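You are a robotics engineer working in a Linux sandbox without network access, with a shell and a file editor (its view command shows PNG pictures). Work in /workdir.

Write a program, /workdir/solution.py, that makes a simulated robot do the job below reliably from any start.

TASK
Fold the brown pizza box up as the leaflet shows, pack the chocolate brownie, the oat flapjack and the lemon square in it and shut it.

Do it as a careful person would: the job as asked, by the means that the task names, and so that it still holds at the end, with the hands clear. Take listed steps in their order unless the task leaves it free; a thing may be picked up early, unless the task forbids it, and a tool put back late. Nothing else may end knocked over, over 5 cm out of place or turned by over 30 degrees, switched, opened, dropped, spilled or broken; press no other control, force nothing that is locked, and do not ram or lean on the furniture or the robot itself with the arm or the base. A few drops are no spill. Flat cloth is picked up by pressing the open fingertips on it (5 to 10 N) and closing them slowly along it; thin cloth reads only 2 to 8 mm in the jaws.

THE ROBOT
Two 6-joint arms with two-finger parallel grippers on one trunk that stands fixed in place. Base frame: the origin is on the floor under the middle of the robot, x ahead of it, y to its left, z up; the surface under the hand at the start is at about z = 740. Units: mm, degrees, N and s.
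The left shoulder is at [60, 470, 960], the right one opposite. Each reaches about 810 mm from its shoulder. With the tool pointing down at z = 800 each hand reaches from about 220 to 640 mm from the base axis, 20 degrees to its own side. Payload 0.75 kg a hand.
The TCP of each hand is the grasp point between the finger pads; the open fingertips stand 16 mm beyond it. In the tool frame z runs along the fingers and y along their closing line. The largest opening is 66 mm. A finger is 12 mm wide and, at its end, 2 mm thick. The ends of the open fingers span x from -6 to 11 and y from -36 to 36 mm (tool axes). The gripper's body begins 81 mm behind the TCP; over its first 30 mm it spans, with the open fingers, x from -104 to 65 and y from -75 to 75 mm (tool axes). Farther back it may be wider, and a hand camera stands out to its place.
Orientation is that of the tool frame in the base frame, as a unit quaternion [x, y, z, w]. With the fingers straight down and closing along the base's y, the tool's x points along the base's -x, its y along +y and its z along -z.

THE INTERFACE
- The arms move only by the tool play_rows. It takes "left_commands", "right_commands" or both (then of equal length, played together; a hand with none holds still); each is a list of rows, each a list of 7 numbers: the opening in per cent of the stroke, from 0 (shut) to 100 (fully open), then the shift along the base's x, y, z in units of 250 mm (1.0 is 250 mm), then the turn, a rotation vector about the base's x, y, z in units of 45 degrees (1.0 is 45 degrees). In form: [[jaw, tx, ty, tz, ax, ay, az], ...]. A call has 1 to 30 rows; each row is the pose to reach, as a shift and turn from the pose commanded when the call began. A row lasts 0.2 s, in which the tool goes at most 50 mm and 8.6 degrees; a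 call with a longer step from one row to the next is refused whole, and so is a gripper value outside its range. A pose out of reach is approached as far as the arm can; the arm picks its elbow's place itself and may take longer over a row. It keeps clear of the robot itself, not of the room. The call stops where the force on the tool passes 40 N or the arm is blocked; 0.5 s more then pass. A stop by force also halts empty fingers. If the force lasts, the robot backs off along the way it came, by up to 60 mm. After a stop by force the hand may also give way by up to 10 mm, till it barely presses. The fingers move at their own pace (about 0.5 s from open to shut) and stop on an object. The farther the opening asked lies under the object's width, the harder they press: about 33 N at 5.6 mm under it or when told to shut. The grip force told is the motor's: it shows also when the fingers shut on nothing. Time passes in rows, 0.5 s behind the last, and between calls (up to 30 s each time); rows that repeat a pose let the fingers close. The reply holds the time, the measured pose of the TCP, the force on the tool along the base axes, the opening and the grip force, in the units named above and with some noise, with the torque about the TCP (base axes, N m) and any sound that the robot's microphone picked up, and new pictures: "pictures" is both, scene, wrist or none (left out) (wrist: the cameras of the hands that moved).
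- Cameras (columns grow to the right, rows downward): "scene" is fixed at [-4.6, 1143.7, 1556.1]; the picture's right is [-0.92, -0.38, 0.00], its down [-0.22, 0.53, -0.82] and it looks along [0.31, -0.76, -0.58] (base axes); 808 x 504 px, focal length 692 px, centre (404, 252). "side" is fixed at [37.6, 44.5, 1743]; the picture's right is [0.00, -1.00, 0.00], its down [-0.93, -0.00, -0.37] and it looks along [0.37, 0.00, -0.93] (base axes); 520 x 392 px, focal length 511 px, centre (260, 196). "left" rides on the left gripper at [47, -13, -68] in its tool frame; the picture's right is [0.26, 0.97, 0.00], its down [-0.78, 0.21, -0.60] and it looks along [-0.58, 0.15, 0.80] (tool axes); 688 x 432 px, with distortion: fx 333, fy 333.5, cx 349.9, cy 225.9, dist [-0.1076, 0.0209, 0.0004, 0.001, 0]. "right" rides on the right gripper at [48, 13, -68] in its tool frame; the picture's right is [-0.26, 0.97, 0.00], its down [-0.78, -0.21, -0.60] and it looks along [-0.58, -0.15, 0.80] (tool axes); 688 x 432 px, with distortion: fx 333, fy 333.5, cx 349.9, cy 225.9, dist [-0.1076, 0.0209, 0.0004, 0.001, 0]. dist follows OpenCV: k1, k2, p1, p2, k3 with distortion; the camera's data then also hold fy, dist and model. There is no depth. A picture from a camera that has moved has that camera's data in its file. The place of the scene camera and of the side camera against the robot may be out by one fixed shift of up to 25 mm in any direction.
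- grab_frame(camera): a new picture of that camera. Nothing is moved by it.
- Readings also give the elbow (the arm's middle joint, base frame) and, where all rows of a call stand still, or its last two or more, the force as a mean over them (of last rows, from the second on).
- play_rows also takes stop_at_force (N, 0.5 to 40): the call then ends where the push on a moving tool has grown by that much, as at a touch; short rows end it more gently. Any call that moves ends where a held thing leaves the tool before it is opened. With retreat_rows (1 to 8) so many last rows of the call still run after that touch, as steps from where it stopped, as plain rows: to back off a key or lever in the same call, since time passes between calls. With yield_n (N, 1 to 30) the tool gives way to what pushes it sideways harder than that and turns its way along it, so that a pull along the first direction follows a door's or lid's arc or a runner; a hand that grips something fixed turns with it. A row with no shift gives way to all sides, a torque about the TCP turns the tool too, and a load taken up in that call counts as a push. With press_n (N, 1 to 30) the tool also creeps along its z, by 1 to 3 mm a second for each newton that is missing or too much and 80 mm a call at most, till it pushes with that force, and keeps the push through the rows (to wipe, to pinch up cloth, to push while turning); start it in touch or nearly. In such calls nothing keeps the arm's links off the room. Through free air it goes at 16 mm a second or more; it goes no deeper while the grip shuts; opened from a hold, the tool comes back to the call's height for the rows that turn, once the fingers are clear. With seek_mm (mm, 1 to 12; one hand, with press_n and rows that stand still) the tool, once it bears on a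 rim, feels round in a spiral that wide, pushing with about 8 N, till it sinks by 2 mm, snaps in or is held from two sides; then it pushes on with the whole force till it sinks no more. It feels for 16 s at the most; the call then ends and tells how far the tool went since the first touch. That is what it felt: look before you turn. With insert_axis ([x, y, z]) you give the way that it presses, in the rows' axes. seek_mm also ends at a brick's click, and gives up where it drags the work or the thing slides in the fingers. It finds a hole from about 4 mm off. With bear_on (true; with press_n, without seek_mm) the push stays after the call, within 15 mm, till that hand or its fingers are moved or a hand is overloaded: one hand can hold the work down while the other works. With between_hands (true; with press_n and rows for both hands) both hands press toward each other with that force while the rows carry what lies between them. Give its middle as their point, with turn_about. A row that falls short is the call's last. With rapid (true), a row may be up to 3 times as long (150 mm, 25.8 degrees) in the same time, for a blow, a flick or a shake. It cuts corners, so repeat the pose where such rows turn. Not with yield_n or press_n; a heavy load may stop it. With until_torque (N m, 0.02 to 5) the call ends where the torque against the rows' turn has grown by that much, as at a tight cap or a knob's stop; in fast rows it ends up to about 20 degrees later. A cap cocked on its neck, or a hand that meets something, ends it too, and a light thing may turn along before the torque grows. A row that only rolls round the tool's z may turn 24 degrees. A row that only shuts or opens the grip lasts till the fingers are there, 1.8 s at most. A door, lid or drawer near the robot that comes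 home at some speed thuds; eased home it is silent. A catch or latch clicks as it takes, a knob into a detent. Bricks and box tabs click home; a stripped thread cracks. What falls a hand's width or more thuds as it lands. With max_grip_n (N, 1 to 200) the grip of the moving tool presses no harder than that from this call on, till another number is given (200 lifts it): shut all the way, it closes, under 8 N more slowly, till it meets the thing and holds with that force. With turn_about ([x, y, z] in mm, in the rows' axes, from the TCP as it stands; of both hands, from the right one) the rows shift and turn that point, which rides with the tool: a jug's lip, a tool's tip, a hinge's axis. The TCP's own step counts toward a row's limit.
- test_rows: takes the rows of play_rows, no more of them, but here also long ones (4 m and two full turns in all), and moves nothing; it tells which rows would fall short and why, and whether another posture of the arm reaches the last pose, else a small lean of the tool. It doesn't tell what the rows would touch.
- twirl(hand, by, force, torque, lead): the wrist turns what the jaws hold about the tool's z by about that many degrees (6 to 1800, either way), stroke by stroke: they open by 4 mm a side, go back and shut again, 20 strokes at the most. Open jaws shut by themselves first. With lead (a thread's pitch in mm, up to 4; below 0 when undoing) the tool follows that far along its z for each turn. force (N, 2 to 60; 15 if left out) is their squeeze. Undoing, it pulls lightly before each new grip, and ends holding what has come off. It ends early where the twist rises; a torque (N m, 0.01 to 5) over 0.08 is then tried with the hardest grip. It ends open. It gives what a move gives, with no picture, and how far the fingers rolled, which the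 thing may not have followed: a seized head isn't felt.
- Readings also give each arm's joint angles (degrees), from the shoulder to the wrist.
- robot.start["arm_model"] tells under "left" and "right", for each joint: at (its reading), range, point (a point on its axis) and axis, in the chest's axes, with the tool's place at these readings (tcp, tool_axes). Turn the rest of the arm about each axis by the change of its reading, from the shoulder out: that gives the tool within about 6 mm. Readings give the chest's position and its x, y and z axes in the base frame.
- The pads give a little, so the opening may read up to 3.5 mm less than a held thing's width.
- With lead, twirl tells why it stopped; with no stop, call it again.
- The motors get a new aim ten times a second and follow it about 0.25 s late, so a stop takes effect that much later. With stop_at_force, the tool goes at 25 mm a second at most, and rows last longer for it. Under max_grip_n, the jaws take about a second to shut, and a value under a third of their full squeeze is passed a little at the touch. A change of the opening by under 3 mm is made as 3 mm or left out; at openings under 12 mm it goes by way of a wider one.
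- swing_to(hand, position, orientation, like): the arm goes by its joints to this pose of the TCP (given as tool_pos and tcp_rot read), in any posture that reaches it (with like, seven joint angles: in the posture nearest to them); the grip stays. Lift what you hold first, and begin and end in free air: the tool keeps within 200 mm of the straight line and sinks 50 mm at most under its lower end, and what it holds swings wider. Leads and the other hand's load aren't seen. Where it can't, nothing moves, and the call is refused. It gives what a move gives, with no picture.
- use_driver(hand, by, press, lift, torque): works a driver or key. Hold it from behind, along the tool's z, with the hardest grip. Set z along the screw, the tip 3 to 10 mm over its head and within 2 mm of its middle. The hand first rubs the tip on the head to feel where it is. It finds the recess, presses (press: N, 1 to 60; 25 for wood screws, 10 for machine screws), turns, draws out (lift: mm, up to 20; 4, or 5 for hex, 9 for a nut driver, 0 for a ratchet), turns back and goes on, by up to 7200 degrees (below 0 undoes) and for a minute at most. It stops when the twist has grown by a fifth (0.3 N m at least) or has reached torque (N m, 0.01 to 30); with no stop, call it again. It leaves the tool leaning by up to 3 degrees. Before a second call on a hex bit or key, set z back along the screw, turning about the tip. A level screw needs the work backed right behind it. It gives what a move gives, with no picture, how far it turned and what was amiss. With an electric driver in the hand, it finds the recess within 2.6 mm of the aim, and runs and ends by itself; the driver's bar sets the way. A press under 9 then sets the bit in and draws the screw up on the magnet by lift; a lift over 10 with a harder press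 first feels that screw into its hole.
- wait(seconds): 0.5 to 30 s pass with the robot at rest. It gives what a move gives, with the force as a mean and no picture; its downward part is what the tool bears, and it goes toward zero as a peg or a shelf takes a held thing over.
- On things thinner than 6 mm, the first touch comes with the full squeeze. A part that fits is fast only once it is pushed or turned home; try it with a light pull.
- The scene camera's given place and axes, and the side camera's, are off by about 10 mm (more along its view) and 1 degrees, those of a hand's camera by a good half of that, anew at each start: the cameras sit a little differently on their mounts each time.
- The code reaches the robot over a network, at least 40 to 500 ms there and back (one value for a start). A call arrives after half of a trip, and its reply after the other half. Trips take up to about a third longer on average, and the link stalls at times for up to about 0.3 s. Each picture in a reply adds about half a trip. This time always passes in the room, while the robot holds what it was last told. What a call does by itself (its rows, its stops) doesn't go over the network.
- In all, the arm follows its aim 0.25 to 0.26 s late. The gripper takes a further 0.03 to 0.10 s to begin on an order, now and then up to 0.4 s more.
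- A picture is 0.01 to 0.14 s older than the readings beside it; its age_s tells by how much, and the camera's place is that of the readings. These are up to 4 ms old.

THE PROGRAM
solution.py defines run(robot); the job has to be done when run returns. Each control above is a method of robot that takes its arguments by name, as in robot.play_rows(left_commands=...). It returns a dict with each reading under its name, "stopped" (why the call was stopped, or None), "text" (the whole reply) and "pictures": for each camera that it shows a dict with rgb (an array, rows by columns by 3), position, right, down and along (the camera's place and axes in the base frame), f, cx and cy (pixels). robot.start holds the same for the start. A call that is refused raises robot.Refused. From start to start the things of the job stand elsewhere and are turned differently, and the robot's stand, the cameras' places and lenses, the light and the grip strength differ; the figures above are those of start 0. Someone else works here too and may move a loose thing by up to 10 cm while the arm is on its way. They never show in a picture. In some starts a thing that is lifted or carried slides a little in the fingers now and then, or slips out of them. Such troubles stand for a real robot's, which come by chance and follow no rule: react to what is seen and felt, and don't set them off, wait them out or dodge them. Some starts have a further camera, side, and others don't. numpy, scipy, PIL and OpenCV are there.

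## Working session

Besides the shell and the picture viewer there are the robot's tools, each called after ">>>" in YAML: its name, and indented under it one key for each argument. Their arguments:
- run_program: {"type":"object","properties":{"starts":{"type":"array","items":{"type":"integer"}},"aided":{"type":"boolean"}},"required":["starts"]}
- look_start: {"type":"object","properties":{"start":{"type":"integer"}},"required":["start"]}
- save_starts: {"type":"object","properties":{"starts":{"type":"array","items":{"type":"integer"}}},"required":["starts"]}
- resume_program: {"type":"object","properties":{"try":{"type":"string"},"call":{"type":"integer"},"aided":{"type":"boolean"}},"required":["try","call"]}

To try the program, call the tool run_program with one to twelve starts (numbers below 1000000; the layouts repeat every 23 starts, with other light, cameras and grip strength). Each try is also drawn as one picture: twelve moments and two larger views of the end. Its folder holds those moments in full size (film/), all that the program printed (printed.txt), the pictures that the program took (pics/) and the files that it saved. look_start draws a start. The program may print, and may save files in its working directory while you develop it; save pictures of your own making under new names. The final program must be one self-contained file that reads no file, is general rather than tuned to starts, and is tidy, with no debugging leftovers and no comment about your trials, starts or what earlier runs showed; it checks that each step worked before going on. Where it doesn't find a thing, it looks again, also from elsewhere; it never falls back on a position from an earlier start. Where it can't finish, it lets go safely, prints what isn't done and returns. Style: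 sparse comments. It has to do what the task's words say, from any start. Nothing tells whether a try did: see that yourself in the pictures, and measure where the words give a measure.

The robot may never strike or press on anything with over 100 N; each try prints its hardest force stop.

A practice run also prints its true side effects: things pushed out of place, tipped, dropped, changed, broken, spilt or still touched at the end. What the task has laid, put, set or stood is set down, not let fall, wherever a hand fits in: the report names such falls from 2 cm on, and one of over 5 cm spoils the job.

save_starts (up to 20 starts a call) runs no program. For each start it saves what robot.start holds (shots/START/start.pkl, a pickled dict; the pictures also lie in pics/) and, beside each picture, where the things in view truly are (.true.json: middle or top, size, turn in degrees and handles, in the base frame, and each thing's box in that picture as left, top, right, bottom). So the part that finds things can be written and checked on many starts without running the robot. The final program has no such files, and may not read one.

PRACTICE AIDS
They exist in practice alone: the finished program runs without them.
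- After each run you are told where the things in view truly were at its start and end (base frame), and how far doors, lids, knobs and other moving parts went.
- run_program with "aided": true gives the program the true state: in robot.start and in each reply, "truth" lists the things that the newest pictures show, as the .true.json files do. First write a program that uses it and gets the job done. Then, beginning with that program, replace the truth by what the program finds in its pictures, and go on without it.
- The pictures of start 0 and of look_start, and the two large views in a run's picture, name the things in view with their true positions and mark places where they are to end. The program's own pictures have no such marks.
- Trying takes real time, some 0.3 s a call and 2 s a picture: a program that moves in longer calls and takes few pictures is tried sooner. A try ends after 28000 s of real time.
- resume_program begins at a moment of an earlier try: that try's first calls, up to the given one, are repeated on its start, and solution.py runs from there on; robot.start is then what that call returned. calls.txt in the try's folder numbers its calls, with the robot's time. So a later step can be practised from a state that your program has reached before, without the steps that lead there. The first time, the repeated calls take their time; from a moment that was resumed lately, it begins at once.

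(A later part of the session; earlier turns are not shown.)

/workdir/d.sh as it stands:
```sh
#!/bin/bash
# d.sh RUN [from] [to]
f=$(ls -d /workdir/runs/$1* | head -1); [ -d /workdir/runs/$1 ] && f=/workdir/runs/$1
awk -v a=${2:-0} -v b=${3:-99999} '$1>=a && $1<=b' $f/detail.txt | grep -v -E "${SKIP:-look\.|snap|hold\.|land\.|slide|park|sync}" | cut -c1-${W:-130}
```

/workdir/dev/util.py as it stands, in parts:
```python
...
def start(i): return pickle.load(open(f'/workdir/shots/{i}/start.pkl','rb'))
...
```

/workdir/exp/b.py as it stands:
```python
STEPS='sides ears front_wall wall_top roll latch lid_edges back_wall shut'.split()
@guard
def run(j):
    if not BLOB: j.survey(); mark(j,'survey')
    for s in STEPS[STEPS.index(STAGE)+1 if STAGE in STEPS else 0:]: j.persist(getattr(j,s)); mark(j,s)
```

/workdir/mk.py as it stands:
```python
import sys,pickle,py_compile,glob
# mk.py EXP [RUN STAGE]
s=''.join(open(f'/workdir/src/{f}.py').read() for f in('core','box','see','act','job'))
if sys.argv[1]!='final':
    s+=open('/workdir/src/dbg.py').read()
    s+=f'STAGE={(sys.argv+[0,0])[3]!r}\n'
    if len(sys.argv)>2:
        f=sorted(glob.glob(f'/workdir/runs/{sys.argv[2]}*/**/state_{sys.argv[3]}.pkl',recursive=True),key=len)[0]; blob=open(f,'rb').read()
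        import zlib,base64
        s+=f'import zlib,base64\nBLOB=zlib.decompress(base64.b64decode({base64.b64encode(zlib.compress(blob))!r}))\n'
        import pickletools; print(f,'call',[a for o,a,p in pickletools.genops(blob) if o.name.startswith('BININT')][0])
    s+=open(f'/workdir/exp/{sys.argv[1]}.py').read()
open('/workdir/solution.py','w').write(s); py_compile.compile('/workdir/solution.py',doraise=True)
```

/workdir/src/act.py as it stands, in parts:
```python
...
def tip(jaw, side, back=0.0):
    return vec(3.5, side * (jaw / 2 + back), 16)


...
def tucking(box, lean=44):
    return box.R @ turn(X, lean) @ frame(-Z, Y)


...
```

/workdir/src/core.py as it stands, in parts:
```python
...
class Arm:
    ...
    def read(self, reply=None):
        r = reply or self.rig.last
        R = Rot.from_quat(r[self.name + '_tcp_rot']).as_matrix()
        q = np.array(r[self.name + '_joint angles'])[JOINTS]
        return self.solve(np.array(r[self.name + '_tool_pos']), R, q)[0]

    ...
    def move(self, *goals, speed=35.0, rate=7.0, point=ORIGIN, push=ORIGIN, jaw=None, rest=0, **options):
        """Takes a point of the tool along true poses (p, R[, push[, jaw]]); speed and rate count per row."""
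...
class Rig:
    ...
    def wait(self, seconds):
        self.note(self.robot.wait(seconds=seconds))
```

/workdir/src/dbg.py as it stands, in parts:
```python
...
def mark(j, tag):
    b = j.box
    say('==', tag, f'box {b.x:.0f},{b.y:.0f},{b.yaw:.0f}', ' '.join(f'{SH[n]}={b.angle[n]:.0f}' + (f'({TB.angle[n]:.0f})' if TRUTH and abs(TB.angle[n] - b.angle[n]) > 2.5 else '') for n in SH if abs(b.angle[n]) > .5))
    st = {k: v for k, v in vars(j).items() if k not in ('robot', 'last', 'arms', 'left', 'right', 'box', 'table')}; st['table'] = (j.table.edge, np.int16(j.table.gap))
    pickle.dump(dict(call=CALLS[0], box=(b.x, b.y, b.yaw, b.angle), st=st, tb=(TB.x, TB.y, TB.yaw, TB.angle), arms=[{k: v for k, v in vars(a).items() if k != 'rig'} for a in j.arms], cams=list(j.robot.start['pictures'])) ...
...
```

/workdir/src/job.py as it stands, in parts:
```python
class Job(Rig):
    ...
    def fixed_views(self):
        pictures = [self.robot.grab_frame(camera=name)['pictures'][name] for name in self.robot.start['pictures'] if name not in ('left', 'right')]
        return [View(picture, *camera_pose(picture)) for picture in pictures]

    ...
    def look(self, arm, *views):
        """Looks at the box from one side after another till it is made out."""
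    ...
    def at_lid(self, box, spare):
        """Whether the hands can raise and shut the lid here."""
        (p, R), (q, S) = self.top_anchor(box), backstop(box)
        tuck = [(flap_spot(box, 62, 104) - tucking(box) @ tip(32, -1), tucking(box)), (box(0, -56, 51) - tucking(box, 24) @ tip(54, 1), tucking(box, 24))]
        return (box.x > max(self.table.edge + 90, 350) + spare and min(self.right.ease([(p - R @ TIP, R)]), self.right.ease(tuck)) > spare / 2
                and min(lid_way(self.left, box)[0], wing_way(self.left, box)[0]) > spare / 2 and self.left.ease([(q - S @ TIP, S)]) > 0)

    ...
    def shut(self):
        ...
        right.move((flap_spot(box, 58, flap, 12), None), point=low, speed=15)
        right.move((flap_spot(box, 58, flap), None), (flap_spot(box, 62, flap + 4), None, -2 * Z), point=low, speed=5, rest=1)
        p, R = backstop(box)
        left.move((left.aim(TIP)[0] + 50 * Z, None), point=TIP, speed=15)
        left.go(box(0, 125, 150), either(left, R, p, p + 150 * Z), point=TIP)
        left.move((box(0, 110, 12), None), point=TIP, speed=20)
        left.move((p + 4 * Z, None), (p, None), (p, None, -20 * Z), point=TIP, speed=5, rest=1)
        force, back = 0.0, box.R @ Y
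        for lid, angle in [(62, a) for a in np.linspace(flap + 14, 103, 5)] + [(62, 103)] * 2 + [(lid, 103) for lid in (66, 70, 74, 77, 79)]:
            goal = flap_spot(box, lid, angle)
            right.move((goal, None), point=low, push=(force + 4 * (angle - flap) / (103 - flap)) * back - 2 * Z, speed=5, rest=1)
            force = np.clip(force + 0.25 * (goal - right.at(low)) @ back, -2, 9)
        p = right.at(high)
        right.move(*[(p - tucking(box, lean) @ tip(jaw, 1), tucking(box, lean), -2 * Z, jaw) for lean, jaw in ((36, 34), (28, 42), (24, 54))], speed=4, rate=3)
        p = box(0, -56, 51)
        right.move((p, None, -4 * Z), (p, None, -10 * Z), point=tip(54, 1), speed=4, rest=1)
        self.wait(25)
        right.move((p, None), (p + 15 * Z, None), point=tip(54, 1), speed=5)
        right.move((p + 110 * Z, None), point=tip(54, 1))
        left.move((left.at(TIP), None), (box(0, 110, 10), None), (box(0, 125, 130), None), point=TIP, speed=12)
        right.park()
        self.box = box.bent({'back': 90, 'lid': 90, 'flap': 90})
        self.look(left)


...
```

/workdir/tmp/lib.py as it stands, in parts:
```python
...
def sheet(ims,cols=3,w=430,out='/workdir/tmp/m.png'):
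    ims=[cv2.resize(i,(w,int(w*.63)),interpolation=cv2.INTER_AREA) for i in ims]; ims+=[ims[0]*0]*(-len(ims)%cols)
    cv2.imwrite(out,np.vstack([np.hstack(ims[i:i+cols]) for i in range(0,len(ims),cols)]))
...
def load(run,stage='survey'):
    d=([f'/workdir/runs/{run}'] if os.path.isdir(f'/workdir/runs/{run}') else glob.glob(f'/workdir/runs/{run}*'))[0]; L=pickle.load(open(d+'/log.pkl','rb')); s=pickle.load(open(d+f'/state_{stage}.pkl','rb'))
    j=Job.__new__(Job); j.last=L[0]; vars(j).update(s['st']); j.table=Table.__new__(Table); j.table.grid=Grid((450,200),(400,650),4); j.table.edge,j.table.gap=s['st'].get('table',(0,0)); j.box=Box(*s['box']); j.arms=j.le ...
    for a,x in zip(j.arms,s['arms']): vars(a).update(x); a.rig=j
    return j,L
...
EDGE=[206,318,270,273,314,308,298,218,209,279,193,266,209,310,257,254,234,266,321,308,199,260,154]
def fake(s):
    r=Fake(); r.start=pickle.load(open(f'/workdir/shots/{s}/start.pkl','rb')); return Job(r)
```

>>> resume_program:
  try: "083_start16"
  call: 299
  aided: true

```text
start 16: the program ran to its end; ended at 1967 s after 397 calls; force stops 0; side effects: none; picture: runs/087_start16/film.png
truly, at the start (base frame, mm): brown pizza box middle [361.0, 100.0, 741.0], turned -25.0 degrees; chocolate brownie middle [534.0, -275.0, 758.0], turned -6.0 degrees; brown pizza box inside top [362.0, 102.0, 743.0], turned -25.0 degrees; oat flapjack middle [551.0, -197.0, 757.0], turned -16.0 degrees; lemon square middle [568.0, -118.0, 757.0], turned -9.0 degrees; brown pizza box front wall middle [313.0, -2.0, 741.0], turned to -0.0 degrees (shut 90.0, open 0.0); brown pizza box wall top middle [301.0, -27.0, 741.0], turned to -0.0 degrees (shut 90.0, open 0.0); brown pizza box right side middle [459.0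, 54.0, 741.0], turned to 0.0 degrees (shut 90.0, open 0.0); brown pizza box left side middle [263.0, 147.0, 741.0], turned to 0.0 degrees (shut 90.0, open 0.0); brown pizza box inner wall middle [290.0, -51.0, 741.0], turned to 0.0 degrees (shut 90.0, open 0.0); brown pizza box right front ear middle [410.0, -49.0, 741.0], turned to -0.0 degrees (shut 90.0, open 0.0); brown pizza box left front ear middle [214.0, 43.0, 741.0], turned to -0.0 degrees (shut 90.0, open 0.0); brown pizza box back wall middle [409.0, 203.0, 741.0], turned to -0.0 degrees (shut 90.0, open 0.0); brown pizza box right back ear middle [507.0, 156.0, 741.0], turned to 0.0 degrees (shut 90.0, open 0.0); brown pizza box left back ear middle [311.0, 248.0, 741.0], turned to 0.0 degrees (shut 90.0, open 0.0); brown pizza box lid middle [455.0, 301.0, 741.0], turned to 0.0 degrees (shut 90.0, open 0.0)
truly, at the end (base frame, mm): brown pizza box middle [398.0, 80.0, 742.0], turned 1.0 degrees; chocolate brownie middle [534.0, -275.0, 758.0], turned -6.0 degrees; oat flapjack middle [551.0, -197.0, 757.0], turned -16.0 degrees; lemon square middle [568.0, -118.0, 757.0], turned -9.0 degrees; brown pizza box back wall middle [397.0, 171.0, 766.0], turned to 86.5 degrees (shut 90.0, open 0.0); brown pizza box right back ear middle [454.0, 167.0, 766.0], turned to 89.4 degrees (shut 90.0, open 0.0); brown pizza box lid middle [398.0, 89.0, 803.0], turned to 84.0 degrees (shut 90.0, open 0.0); brown pizza box left lid wing middle [319.0, 82.0, 785.0], turned to 89.7 degrees (shut 90.0, open 0.0); brown pizza box left side middle [314.0, 79.0, 766.0], turned to 89.8 degrees (shut 90.0, open 0.0); brown pizza box right lid wing middle [476.0, 84.0, 785.0], turned to 95.0 degrees (shut 90.0, open 0.0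); brown pizza box right side middle [482.0, 81.0, 766.0], turned to 89.8 degrees (shut 90.0, open 0.0); brown pizza box lid flap middle [399.0, 4.0, 797.0], turned to 91.1 degrees (shut 90.0, open 0.0); brown pizza box wall top middle [399.0, -6.0, 789.0], turned to 94.0 degrees (shut 90.0, open 0.0); brown pizza box inner wall middle [399.0, -2.0, 765.0], turned to 85.2 degrees (shut 90.0, open 0.0); brown pizza box front wall middle [399.0, -9.0, 766.0], turned to 89.4 degrees (shut 90.0, open 0.0); white serving board middle [551.0, -197.0, 744.0], turned -12.0 degrees
truly, parts that move: brown pizza box front wall turns from 90 (shut) to 0 (open) degrees: -0 at the start, -0 to 90.5 on the way, 89.4 at the end; brown pizza box wall top turns from 90 (shut) to 0 (open) degrees: -0 at the start, -0 to 94.1 on the way, 94 at the end; brown pizza box right side turns from 90 (shut) to 0 (open) degrees: 0 at the start, 0 to 89.8 on the way, 89.8 at the end; brown pizza box left side turns from 90 (shut) to 0 (open) degrees: 0 at the start, 0 to 89.8 on the way, 89.8 at the end; brown pizza box inner wall turns from 90 (shut) to 0 (open) degrees: 0 at the start, 0 to 89 on the way, 85.2 at the end; brown pizza box right front ear turns from 90 (shut) to 0 (open) degrees: -0 at the start, -0 to 90.1 on the way, 89.6 at the end; brown pizza box left front ear turns from 90 (shut) to 0 (open) degrees: -0 at the start, -0 to 90.1 on the way, 89.6 at the end; brown pizza box back wall turns from 90 (shut) to 0 (open) degrees: -0 at the start, -0.2 to 90.5 on the way, 86.5 at the end
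309 see2 True 400,153,0 
311 see1 True 400,153,0 
320 see1 True 396,154,2 LW=-3(0)
329 see1 True 397,155,2 LW=9(10)
337 see1 True 399,153,1 LW=31(31)
349 see1 True 405,152,1 LW=69(69)
357 see1 True 411,150,0 LW=92(94)
359 see1 True 411,152,0 
368 see1 True 417,155,-1 RW=9(0)
376 see1 None 417,155,-1 RW=9(0)
378 see2 True 417,152,-1 RW=-0(0)
388 see1 None 417,152,-1 RW=-0(0)
390 see2 True 415,150,1 RW=-0(0)
400 see1 None 415,150,1 RW=-0(0)
402 see2 True 414,150,1 RW=-0(0)
412 see1 None 414,150,1 RW=-0(0)
414 see2 True 412,146,5 RW=-1(0)
424 see1 None 412,146,5 RW=-1(0)
426 see2 True 415,148,4 RW=-0(0)
436 see1 None 415,148,4 RW=-0(1)
438 see2 True 412,146,6 RW=0(1)
448 see1 None 412,146,6 RW=0(2)
450 see2 True 412,147,6 RW=1(2)
460 see1 None 412,147,6 RW=1(1)
462 see2 True 408,145,9 RW=1(1)
472 see1 None 408,145,9 RW=1(2)
474 see2 True 411,147,8 RW=1(2)
484 see1 None 411,147,8 RW=1(5)
486 see2 True 411,145,9 RW=5(5)
495 see1 None 411,145,9 RW=5(24)
497 see2 True 406,143,11 RW=25(24)
506 see1 None 406,143,11 RW=25(34)
508 see2 True 405,142,12 RW=36(34)
519 see1 True 398,143,12 RW=66(67)
527 see1 True 394,142,12 RW=97(95)
529 see1 True 396,140,12 
538 see1 None 396,140,12 FL=0(23)
540 see2 True 396,136,12 FL=21(23)
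549 see1 None 396,136,12 FL=21(24)
551 see2 True 397,131,13 FL=23(24)
560 see1 None 397,131,13 FL=23(25)
562 see2 True 398,125,13 FL=27(25)
571 see1 None 398,125,13 FL=27(24)
573 see2 True 398,120,13 FL=26(24)
584 see1 None 398,120,13 FL=26(27)
586 see2 True 397,119,13 FL=30(27)
595 see1 None 397,119,13 FL=30(33)
597 see2 True 397,119,12 FL=35(33)
606 see1 None 397,119,12 FL=35(63)
608 see2 True 395,120,12 FL=63(63) RBE=94(89)
609 == lid_edges box 395,120,12 LS=90 RS=89 FW=89 WT=90 IW=90 FL=63 LW=94 RW=96 LFE=91 RFE=88 LBE=88 RBE=94(89)
619 see2 True 400,109,1 
639 see2 True 399,109,1 BW=27(27) LID=-0(-1)
656 see2 True 399,108,1 BW=41(41) LID=0(-0)
656 == back_wall box 399,108,1 LS=89 RS=90 FW=89 WT=90 IW=90 BW=41 FL=62 LW=89 RW=96 LFE=91 RFE=88 LBE=89 RBE=93(90)
696 see2 True 400,84,1 IW=90(85) BW=87(86) LID=84(84)
696 == shut box 400,84,1 LS=89 RS=90 FW=89 WT=90(94) IW=90(85) BW=87 LID=84 FL=90 LW=89 RW=96 LFE=91 RFE=88 LBE=89 RBE=93(89)
```

```bash
cd /workdir; ./d.sh 087 657 697 | cut -c1-135; ls runs/087_start16 runs/087_start16/film
```

```text
660 shut.push_lid.go l[-24 266 212] F[-6 -1 -2] w0/26 WT=91
661 shut.push_lid.go l[  0 293 230] F[-6 -2  0] w0/26
662 shut.push_lid.move l[  0 259 103] F[2 0 3] w0/25
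663 shut.push_lid.move l[  1 209 140] F[ 3  1 -4] w0/26
664 shut.push_lid.move l[  0 -41 133] F[-8  6  0] w0/26 LID=58
665 shut.move r[ -1 -92  62] F[ 8  8 -7] w0/26 T 397,103,1
666 shut.move r[   2 -135   92] F[ 8  7 -4] w0/26 T 397,102,1
667 shut.go r[  -1 -120  172] F[ 0  0 -5] w32/0 T 397,100,1
668 shut.move r[ -2 -74 145] F[-6 -8  1] w32/0 T 398,99,1
669 shut.move r[  1 -73 119] F[2 1 4] w32/0 T 398,102,1 LID=62 FL=71
670 shut.move l[ -1 -44 180] F[ 0  0 -4] w0/26
671 shut.go l[  2 124 147] F[ 8 -5 -2] w0/26 BW=90
672 shut.move l[ -1 111  10] F[-2  2  3] w0/26
673 shut.move l[ 0 94  0] F[-1  2 30] w0/26
674 shut.move r[  0 -70 115] F[ -6 -10   2] w32/0 FL=81
675 shut.move r[  0 -66 114] F[ -7 -10   2] w32/1 FL=90
676 shut.move r[ -3 -62 111] F[ -7 -10   3] w32/1 FL=98
677 shut.move r[ -3 -59 110] F[ -6 -10   3] w32/1 FL=105
678 shut.move r[ -3 -56 108] F[ -7 -11   4] w32/1 FL=111
679 shut.move r[ -3 -55 108] F[ -7 -11   3] w32/1 FL=112
680 shut.move r[ -3 -55 108] F[ -8 -10   4] w32/0
681 shut.move r[ -4 -59  96] F[-2 -4  4] w30/2 LID=67 FL=114
682 shut.move r[ -3 -61  87] F[2 0 5] w30/2 LID=71 FL=112
683 shut.move r[ -2 -64  75] F[ 2 -1  4] w30/2 LID=76
684 shut.move r[ -2 -65  66] F[2 0 4] w30/2 LID=79 FL=110
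685 shut.move r[ -2 -66  59] F[ 0 -3  4] w30/2 LID=82 FL=108
686 shut.move r[ -4 -75  60] F[-7 -7  4] w54/0 T 397,86,0 z4 t2 BW=87 LID=85 FL=91 LBE=89
687 shut.move r[ -4 -71  57] F[-4 -3 28] w53/0 T 397,85,0 FW=90 WT=93 IW=86 FL=100
688 shut.wait WT=94 IW=85
689 shut.move r[ -2 -77  59] F[ 1  2 -1] w54/0 T 398,81,1 FW=89 FL=94
690 shut.move r[  0 -81 145] F[ 0  1 -5] w54/0 T 398,80,1 LID=84 FL=91
691 shut.move l[ -1 125 127] F[ 0 -1 -6] w0/26
696 see2 True 400,84,1 IW=90(85) BW=87(86) LID=84(84)
696 == shut box 400,84,1 LS=89 RS=90 FW=89 WT=90(94) IW=90(85) BW=87 LID=84 FL=90 LW=89 RW=96 LFE=91 RFE=88 LBE=89 RBE=93(89)
runs/087_start16:
calls.txt
detail.txt
film
film.png
log.pkl
pics
printed.txt
solution.py
state_back_wall.pkl
state_lid_edges.pkl
state_shut.pkl

runs/087_start16/film:
00_885s.png
01_933s.png
02_1041s.png
03_1097s.png
04_1217s.png
05_1282s.png
06_1421s.png
07_1497s.png
08_1660s.png
09_1751s.png
10_1945s.png
11_1967s.png
```

View /workdir/runs/087_start16/film.png

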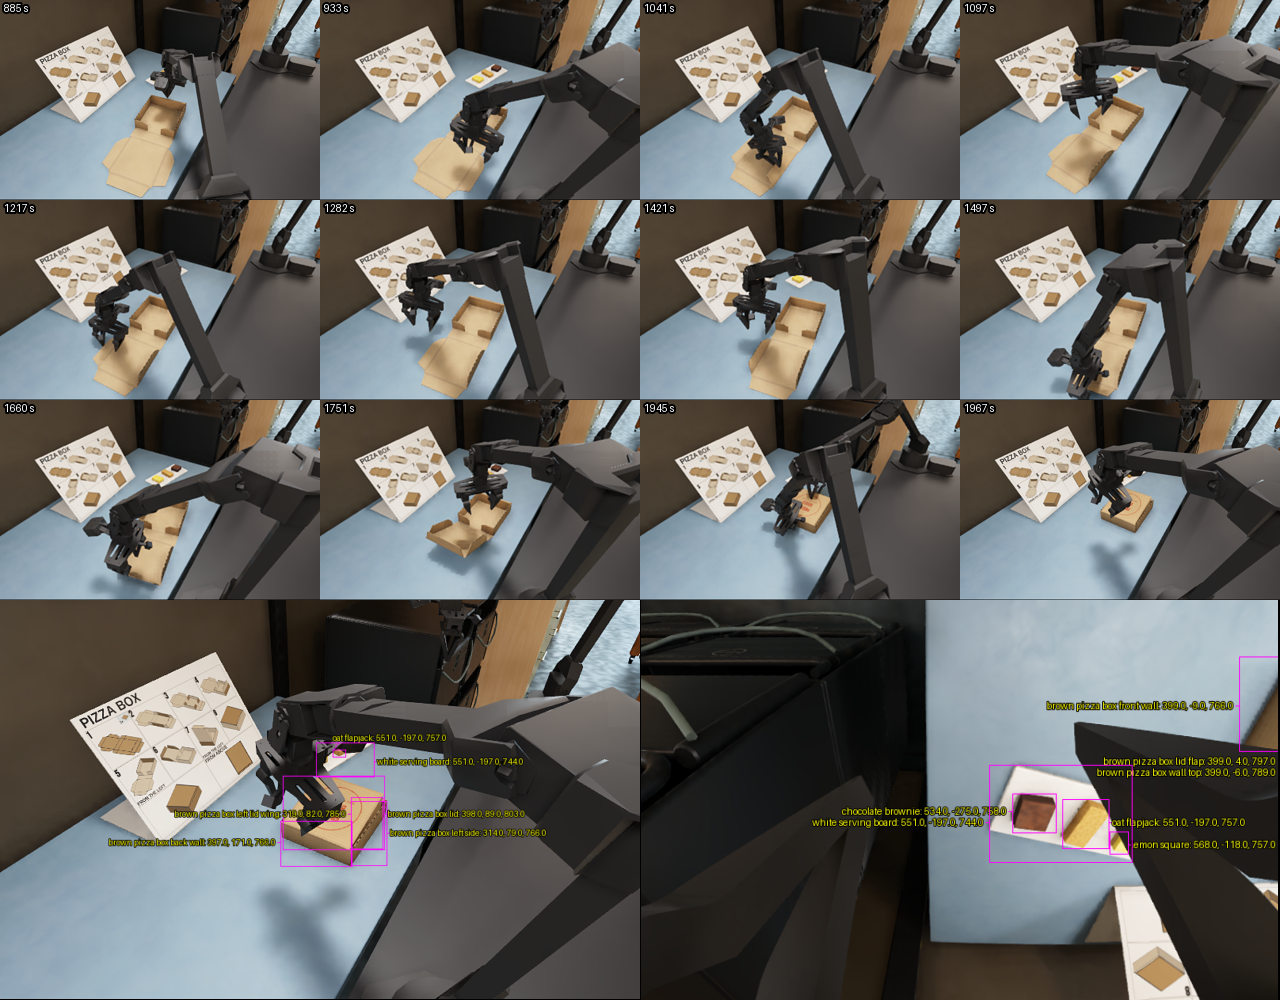

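```bash
cd /workdir; python3 - <<'E'
j=open('src/job.py').read()
j=j.replace("for lid in (66, 70, 74, 77, 79)]","for lid in (66, 70, 74, 76, 78)]")
j=j.replace("""        right.move(*[(p - tucking(box, lean) @ tip(jaw, 1), tucking(box, lean), -2 * Z, jaw) for lean, jaw in ((36, 34), (28, 42), (24, 54))], speed=4, rate=3)
        p = box(0, -56, 51)
        right.move((p, None, -4 * Z), (p, None, -10 * Z), point=tip(54, 1), speed=4, rest=1)
        self.wait(25)
""","""        for lean, jaw in ((30, 32), (22, 40), (18, 54)):
            right.move((p - tucking(box, lean) @ tip(jaw, 1), tucking(box, lean), -2 * Z, jaw), speed=4, rate=3, rest=1)
        p = box(0, -56, 51)
        right.move((p + 8 * Z, None, -3 * Z), point=tip(54, 1), speed=4, rest=1)
        right.move((p, None, -4 * Z), point=tip(54, 1), speed=4, rest=1)
        right.move((p, None, -10 * Z), point=tip(54, 1), speed=4, rest=1)
        self.wait(25)
""")
j=j.replace("(box(0, -56, 51) - tucking(box, 24) @ tip(54, 1), tucking(box, 24))","(box(0, -56, 51) - tucking(box, 18) @ tip(54, 1), tucking(box, 18))")
open('src/job.py','w').write(j)
E
cat >> exp/b.py <<'E'
    for _ in range(3): j.wait(30); j.look(j.left); mark(j,'end')
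E
python3 mk.py b 087_start16 back_wall
```

```text
/workdir/runs/087_start16/state_back_wall.pkl call 656
```

>>> resume_program:
  try: "087_start16"
  call: 656
  aided: true

```text
start 16: the program ran to its end; ended at 2091 s after 59 calls; force stops 0; side effects: none; picture: runs/088_start16/film.png
truly, at the start (base frame, mm): brown pizza box middle [361.0, 100.0, 741.0], turned -25.0 degrees; chocolate brownie middle [534.0, -275.0, 758.0], turned -6.0 degrees; brown pizza box inside top [362.0, 102.0, 743.0], turned -25.0 degrees; oat flapjack middle [551.0, -197.0, 757.0], turned -16.0 degrees; lemon square middle [568.0, -118.0, 757.0], turned -9.0 degrees; brown pizza box front wall middle [313.0, -2.0, 741.0], turned to -0.0 degrees (shut 90.0, open 0.0); brown pizza box wall top middle [301.0, -27.0, 741.0], turned to -0.0 degrees (shut 90.0, open 0.0); brown pizza box right side middle [459.0, 54.0, 741.0], turned to 0.0 degrees (shut 90.0, open 0.0); brown pizza box left side middle [263.0, 147.0, 741.0], turned to 0.0 degrees (shut 90.0, open 0.0); brown pizza box inner wall middle [290.0, -51.0, 741.0], turned to 0.0 degrees (shut 90.0, open 0.0); brown pizza box right front ear middle [410.0, -49.0, 741.0], turned to -0.0 degrees (shut 90.0, open 0.0); brown pizza box left front ear middle [214.0, 43.0, 741.0], turned to -0.0 degrees (shut 90.0, open 0.0); brown pizza box back wall middle [409.0, 203.0, 741.0], turned to -0.0 degrees (shut 90.0, open 0.0); brown pizza box right back ear middle [507.0, 156.0, 741.0], turned to 0.0 degrees (shut 90.0, open 0.0); brown pizza box left back ear middle [311.0, 248.0, 741.0], turned to 0.0 degrees (shut 90.0, open 0.0); brown pizza box lid middle [455.0, 301.0, 741.0], turned to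 0.0 degrees (shut 90.0, open 0.0)
truly, at the end (base frame, mm): brown pizza box middle [397.0, 95.0, 741.0], turned 1.0 degrees; chocolate brownie middle [534.0, -275.0, 758.0], turned -6.0 degrees; oat flapjack middle [551.0, -197.0, 757.0], turned -16.0 degrees; lemon square middle [568.0, -118.0, 757.0], turned -9.0 degrees; brown pizza box back wall middle [396.0, 186.0, 766.0], turned to 87.5 degrees (shut 90.0, open 0.0); brown pizza box right back ear middle [453.0, 182.0, 766.0], turned to 89.4 degrees (shut 90.0, open 0.0); brown pizza box lid middle [397.0, 103.0, 786.0], turned to 94.7 degrees (shut 90.0, open 0.0); brown pizza box left lid wing middle [317.0, 99.0, 767.0], turned to 89.7 degrees (shut 90.0, open 0.0); brown pizza box left side middle [313.0, 94.0, 766.0], turned to 89.6 degrees (shut 90.0, open 0.0); brown pizza box right lid wing middle [475.0, 101.0, 767.0], turned to 94.8 degrees (shut 90.0, open 0.0); brown pizza box right side middle [481.0, 97.0, 766.0], turned to 89.6 degrees (shut 90.0, open 0.0); brown pizza box wall top middle [398.0, 9.0, 789.0], turned to 91.2 degrees (shut 90.0, open 0.0); brown pizza box lid flap middle [398.0, 18.0, 763.0], turned to 84.9 degrees (shut 90.0, open 0.0); brown pizza box inner wall middle [398.0, 13.0, 766.0], turned to 88.0 degrees (shut 90.0, open 0.0); brown pizza box front wall middle [398.0, 6.0, 766.0], turned to 89.4 degrees (shut 90.0, open 0.0); white serving board middle [551.0, -197.0, 744.0], turned -12.0 degrees
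truly, parts that move: brown pizza box front wall turns from 90 (shut) to 0 (open) degrees: -0 at the start, -0 to 89.9 on the way, 89.4 at the end; brown pizza box wall top turns from 90 (shut) to 0 (open) degrees: -0 at the start, -0 to 91.2 on the way, 91.2 at the end; brown pizza box right side turns from 90 (shut) to 0 (open) degrees: 0 at the start, 0 to 89.6 on the way, 89.6 at the end; brown pizza box left side turns from 90 (shut) to 0 (open) degrees: 0 at the start, 0 to 89.6 on the way, 89.6 at the end; brown pizza box inner wall turns from 90 (shut) to 0 (open) degrees: 0 at the start, 0 to 89 on the way, 88 at the end; brown pizza box right front ear turns from 90 (shut) to 0 (open) degrees: -0 at the start, -0 to 89.8 on the way, 89.6 at the end; brown pizza box left front ear turns from 90 (shut) to 0 (open) degrees: -0 at the start, -0 to 90.1 on the way, 89.6 at the end; brown pizza box back wall turns from 90 (shut) to 0 (open) degrees: -0 at the start, -0.2 to 90.5 on the way, 87.5 at the end
700 see2 True 399,99,1 BW=88(88) LID=89(95) FL=90(85)
700 == shut box 399,99,1 LS=89 RS=90 FW=90 WT=90 IW=90 BW=88 LID=89(95) FL=90(85) LW=89 RW=96 LFE=91 RFE=88 LBE=89 RBE=93(89)
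705 see2 True 399,99,1 LID=89(95) FL=90(85)
705 == end box 399,99,1 LS=89 RS=90 FW=90 WT=90 IW=90 BW=87 LID=89(95) FL=90(85) LW=89 RW=96 LFE=91 RFE=88 LBE=89 RBE=93(89)
710 see2 True 399,99,1 LID=89(95) FL=90(85)
710 == end box 399,99,1 LS=89 RS=89 FW=90 WT=90 IW=90 BW=87 LID=89(95) FL=90(85) LW=89 RW=96 LFE=91 RFE=88 LBE=89 RBE=93(89)
715 see2 True 399,99,1 LID=89(95) FL=90(85)
715 == end box 399,99,1 LS=89 RS=89 FW=89 WT=90 IW=90 BW=87 LID=89(95) FL=90(85) LW=89 RW=96 LFE=91 RFE=88 LBE=89 RBE=93(89)
```

```bash
cd /workdir; ./d.sh 088 673 720 | cut -c1-135
```

```text
673 shut.move l[ 0 95  0] F[-4  3 25] w0/26
674 shut.move r[  0 -70 114] F[-5 -8  3] w32/1 FL=80
675 shut.move r[ -2 -66 113] F[-6 -9  4] w32/0 T 397,102,0 FL=89
676 shut.move r[ -5 -61 111] F[-6 -9  3] w32/1 FL=99
677 shut.move r[ -4 -59 109] F[ -8 -10   4] w32/1 FL=105
678 shut.move r[ -4 -56 109] F[ -7 -10   3] w32/1 LID=62 FL=111
679 shut.move r[ -4 -55 108] F[ -8 -10   3] w32/0 FL=112
680 shut.move r[ -3 -55 108] F[-7 -9  2] w32/1
681 shut.move r[ -3 -58  96] F[4 1 4] w30/2 T 397,102,1 LID=67 FL=114
682 shut.move r[ -2 -61  87] F[ 1 -1  4] w31/2 T 398,102,1 LID=71 FL=112
683 shut.move r[ -2 -64  74] F[ 1 -1  4] w31/2 LID=76 FL=109
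684 shut.move r[ -2 -65  69] F[ 2 -1  4] w31/2 LID=78
685 shut.move r[ -2 -66  62] F[ 0 -3  4] w31/2 LID=81 FL=107
686 shut.move r[ -2 -70  61] F[-8 -9  2] w31/1 LID=83 FL=95
687 shut.move r[ -3 -73  62] F[ -9 -10   3] w40/0 T 397,98,1 BW=87 LID=86 FL=91
688 shut.move r[ -4 -81  60] F[ -9 -11   2] w54/0 T 397,95,1
689 shut.move r[ -3 -82  44] F[-1  0  3] w54/0 LID=92 FL=87
690 shut.move r[ -3 -83  37] F[ -9 -10   6] w55/0 LID=94 FL=85
691 shut.move r[ -3 -83  37] F[ 2  3 13] w54/0
692 shut.wait
693 shut.move r[  0 -82  54] F[ 2  3 -6] w54/0
694 shut.move r[  0 -83 148] F[ 1  1 -5] w54/0
695 shut.move l[ -1 125 127] F[ 0 -1 -5] w0/26
700 see2 True 399,99,1 BW=88(88) LID=89(95) FL=90(85)
700 == shut box 399,99,1 LS=89 RS=90 FW=90 WT=90 IW=90 BW=88 LID=89(95) FL=90(85) LW=89 RW=96 LFE=91 RFE=88 LBE=89 RBE=93(89)
701 wait
705 see2 True 399,99,1 LID=89(95) FL=90(85)
705 == end box 399,99,1 LS=89 RS=90 FW=90 WT=90 IW=90 BW=87 LID=89(95) FL=90(85) LW=89 RW=96 LFE=91 RFE=88 LBE=89 RBE=93(89)
706 wait
710 see2 True 399,99,1 LID=89(95) FL=90(85)
710 == end box 399,99,1 LS=89 RS=89 FW=90 WT=90 IW=90 BW=87 LID=89(95) FL=90(85) LW=89 RW=96 LFE=91 RFE=88 LBE=89 RBE=93(89)
711 wait
715 see2 True 399,99,1 LID=89(95) FL=90(85)
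715 == end box 399,99,1 LS=89 RS=89 FW=89 WT=90 IW=90 BW=87 LID=89(95) FL=90(85) LW=89 RW=96 LFE=91 RFE=88 LBE=89 RBE=93(89)
```

```bash
cd /workdir/tmp; cat > t13.py <<'E'
from lib import *
import json
for s in range(23):
    T={}
    for f in glob.glob(f'/workdir/shots/{s}/**/*.true.json',recursive=True):
        d=json.load(open(f)); d=d if isinstance(d,list) else d.get('things',d)
        for x in d: T[x['name']]=x
    if s==0: print([k for k in T if 'pizza' not in k]); print(T['lemon square'])
    o=''
    for n in('white serving board','chocolate brownie','oat flapjack','lemon square'):
        x=T.get(n)
        if x: c=x.get('centre') or x.get('middle'); o+=f" | {c[0]:.0f},{c[1]:.0f},{x['yaw']:.0f} r{np.hypot(c[0]-60,c[1]+470):.0f}"+(' '+'x'.join(f'{v:.0f}' for v in x['size']) if s%8==0 else '')
        else: o+=' | -'
    print(s,EDGE[s],o,[k for k in T if 'pizza' not in k and k not in('white serving board','chocolate brownie','oat flapjack','lemon square')])
E
python3 t13.py
```

```text
['chocolate brownie', 'oat flapjack', 'lemon square', 'white serving board']
{'name': 'lemon square', 'centre': [445.0, -125.0, 757.0], 'size': [56.0, 40.0, 19.0], 'yaw': -29.0, 'tilt': 0, 'foot_top_z': [748.0, 767.0], 'box': [19, 41, 92, 126]}
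0 206  | 403,-193,-32 r441 110x250x8 | 361,-261,-26 r366 46x46x20 | 403,-193,-36 r441 70x34x19 | 445,-125,-29 r517 56x40x19 []
1 318  | 507,-101,-127 r580 | 443,-53,-121 r566 | 507,-101,-131 r580 | 571,-149,-124 r603 []
2 270  | 507,-143,-130 r554 | 446,-92,-124 r540 | 507,-143,-134 r554 | 569,-194,-127 r579 []
3 273  | 454,-188,-24 r485 | 422,-262,-18 r418 | 454,-188,-28 r485 | 486,-115,-21 r555 []
4 314  | - | 655,-205,79 r651 | 578,-182,69 r593 | 502,-159,76 r540 []
5 308  | 547,-172,25 r571 | 581,-244,31 r568 | 547,-172,21 r571 | 513,-99,28 r586 []
6 298  | - | 468,-50,-115 r586 | 537,-91,-125 r609 | 605,-132,-118 r641 []
7 218  | 446,-35,115 r582 | 519,-2,121 r656 | 446,-35,111 r582 | 373,-69,118 r509 []
8 209  | 491,-131,-159 r548 110x250x8 | 462,-56,-153 r577 46x46x20 | 491,-131,-163 r548 70x34x19 | 520,-205,-156 r531 56x40x19 []
9 279  | - | 461,-99,-126 r546 | 521,-152,-136 r560 | 580,-206,-129 r583 []
10 193  | 364,-227,-30 r389 | 324,-297,-24 r316 | 364,-227,-34 r389 | 403,-158,-27 r464 []
11 266  | 522,-129,61 r574 | 592,-168,67 r612 | 522,-129,57 r574 | 452,-91,64 r545 []
12 209  | 412,-228,-154 r427 | 377,-156,-148 r446 | 412,-228,-158 r427 | 448,-299,-151 r424 []
13 310  | 549,-242,-41 r540 | 497,-303,-35 r468 | 549,-242,-45 r540 | 601,-182,-38 r613 []
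14 257  | 427,-201,70 r455 | 502,-229,76 r503 | 427,-201,66 r455 | 352,-173,73 r417 []
15 254  | 413,-284,-136 r399 | 357,-226,-130 r384 | 413,-284,-140 r399 | 468,-342,-133 r428 []
16 234  | - | 534,-275,-6 r513 46x46x20 | 551,-197,-16 r562 70x34x19 | 568,-118,-9 r618 56x40x19 []
17 266  | 476,-241,-58 r475 | 407,-283,-52 r394 | 476,-241,-62 r475 | 544,-199,-55 r555 []
18 321  | 533,-245,-55 r524 | 468,-292,-49 r445 | 533,-245,-59 r524 | 598,-199,-52 r602 []
19 308  | 534,-276,156 r512 | 567,-203,162 r573 | 534,-276,152 r512 | 502,-349,159 r458 []
20 199  | 456,-197,83 r481 | 536,-206,89 r544 | 456,-197,79 r481 | 377,-187,86 r425 []
21 260  | 471,-146,-158 r523 | 441,-72,-152 r551 | 471,-146,-162 r523 | 501,-220,-155 r507 []
22 154  | 385,-123,40 r475 | 436,-184,46 r472 | 385,-123,36 r475 | 333,-62,43 r491 []
```

```bash
cd /workdir/tmp; cat > t14.py <<'E'
from lib import *
import json
ims=[]
for s in range(40):
    f=glob.glob(f'/workdir/shots/{s}/**/*right*.true.json',recursive=True)[0]
    d=json.load(open(f)); d=d if isinstance(d,list) else d.get('things',d)
    T={x['name']:x for x in d}
    if all(n in T for n in('chocolate brownie','oat flapjack','lemon square')):
        st=pickle.load(open(f'/workdir/shots/{s}/start.pkl','rb')); im=st['pictures']['right']['rgb'][...,::-1].copy()
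        cv2.putText(im,str(s),(600,40),0,1.2,(0,255,0),2); ims.append(im)
print(len(ims)); sheet(ims[:12],4,330)
E
python3 t14.py
```

```text
40
```

View /workdir/tmp/m.png

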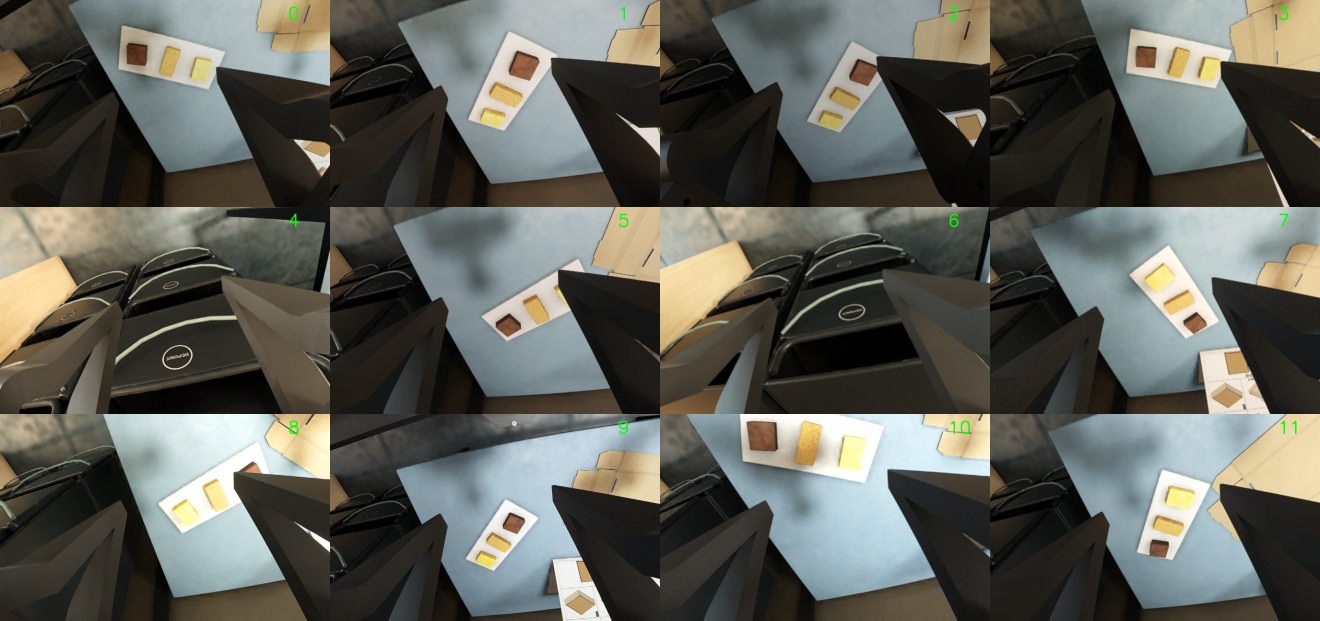

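```bash
cd /workdir/tmp; cat > t15.py <<'E'
from lib import *
import json
S={}
for s in range(40):
    f=glob.glob(f'/workdir/shots/{s}/**/*right*.true.json',recursive=True)[0]
    d=json.load(open(f)); d=d if isinstance(d,list) else d.get('things',d)
    st=pickle.load(open(f'/workdir/shots/{s}/start.pkl','rb')); im=st['pictures']['right']['rgb'].astype(float)+10
    for x in d:
        if x['name'] in('chocolate brownie','oat flapjack','lemon square') and x.get('box'):
            l,t,r,b=x['box']
            if r-l<35 or b-t<35: continue
            u,v=(l+r)//2,(t+b)//2; c=np.median(im[v-5:v+5,u-5:u+5].reshape(-1,3),0)
            if c.max()<60: continue
            S.setdefault(x['name'],[]).append([np.log(c[0]/c[1]),np.log(c[1]/c[2]),c[1],c[0]])
for n,a in S.items(): print(n,len(a)); print(np.percentile(a,[0,10,50,90,100],axis=0).T)
E
python3 t15.py
```

```text
chocolate brownie 34
[[  0.32   0.35   0.4    0.44   0.5 ]
 [  0.26   0.28   0.32   0.37   0.41]
 [ 53.    79.2   98.   124.5  137.  ]
 [ 86.   117.25 142.5  179.1  200.5 ]]
oat flapjack 35
[[  0.07   0.09   0.15   0.2    0.31]
 [  0.34   0.43   0.55   0.62   0.74]
 [126.   171.9  203.   239.2  248.  ]
 [171.5  208.   240.   265.   265.  ]]
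lemon square 33
[[  0.     0.     0.04   0.09   0.14]
 [  0.23   0.31   0.52   0.95   1.09]
 [181.   195.9  241.   265.   265.  ]
 [193.   217.6  252.   265.   265.  ]]
```

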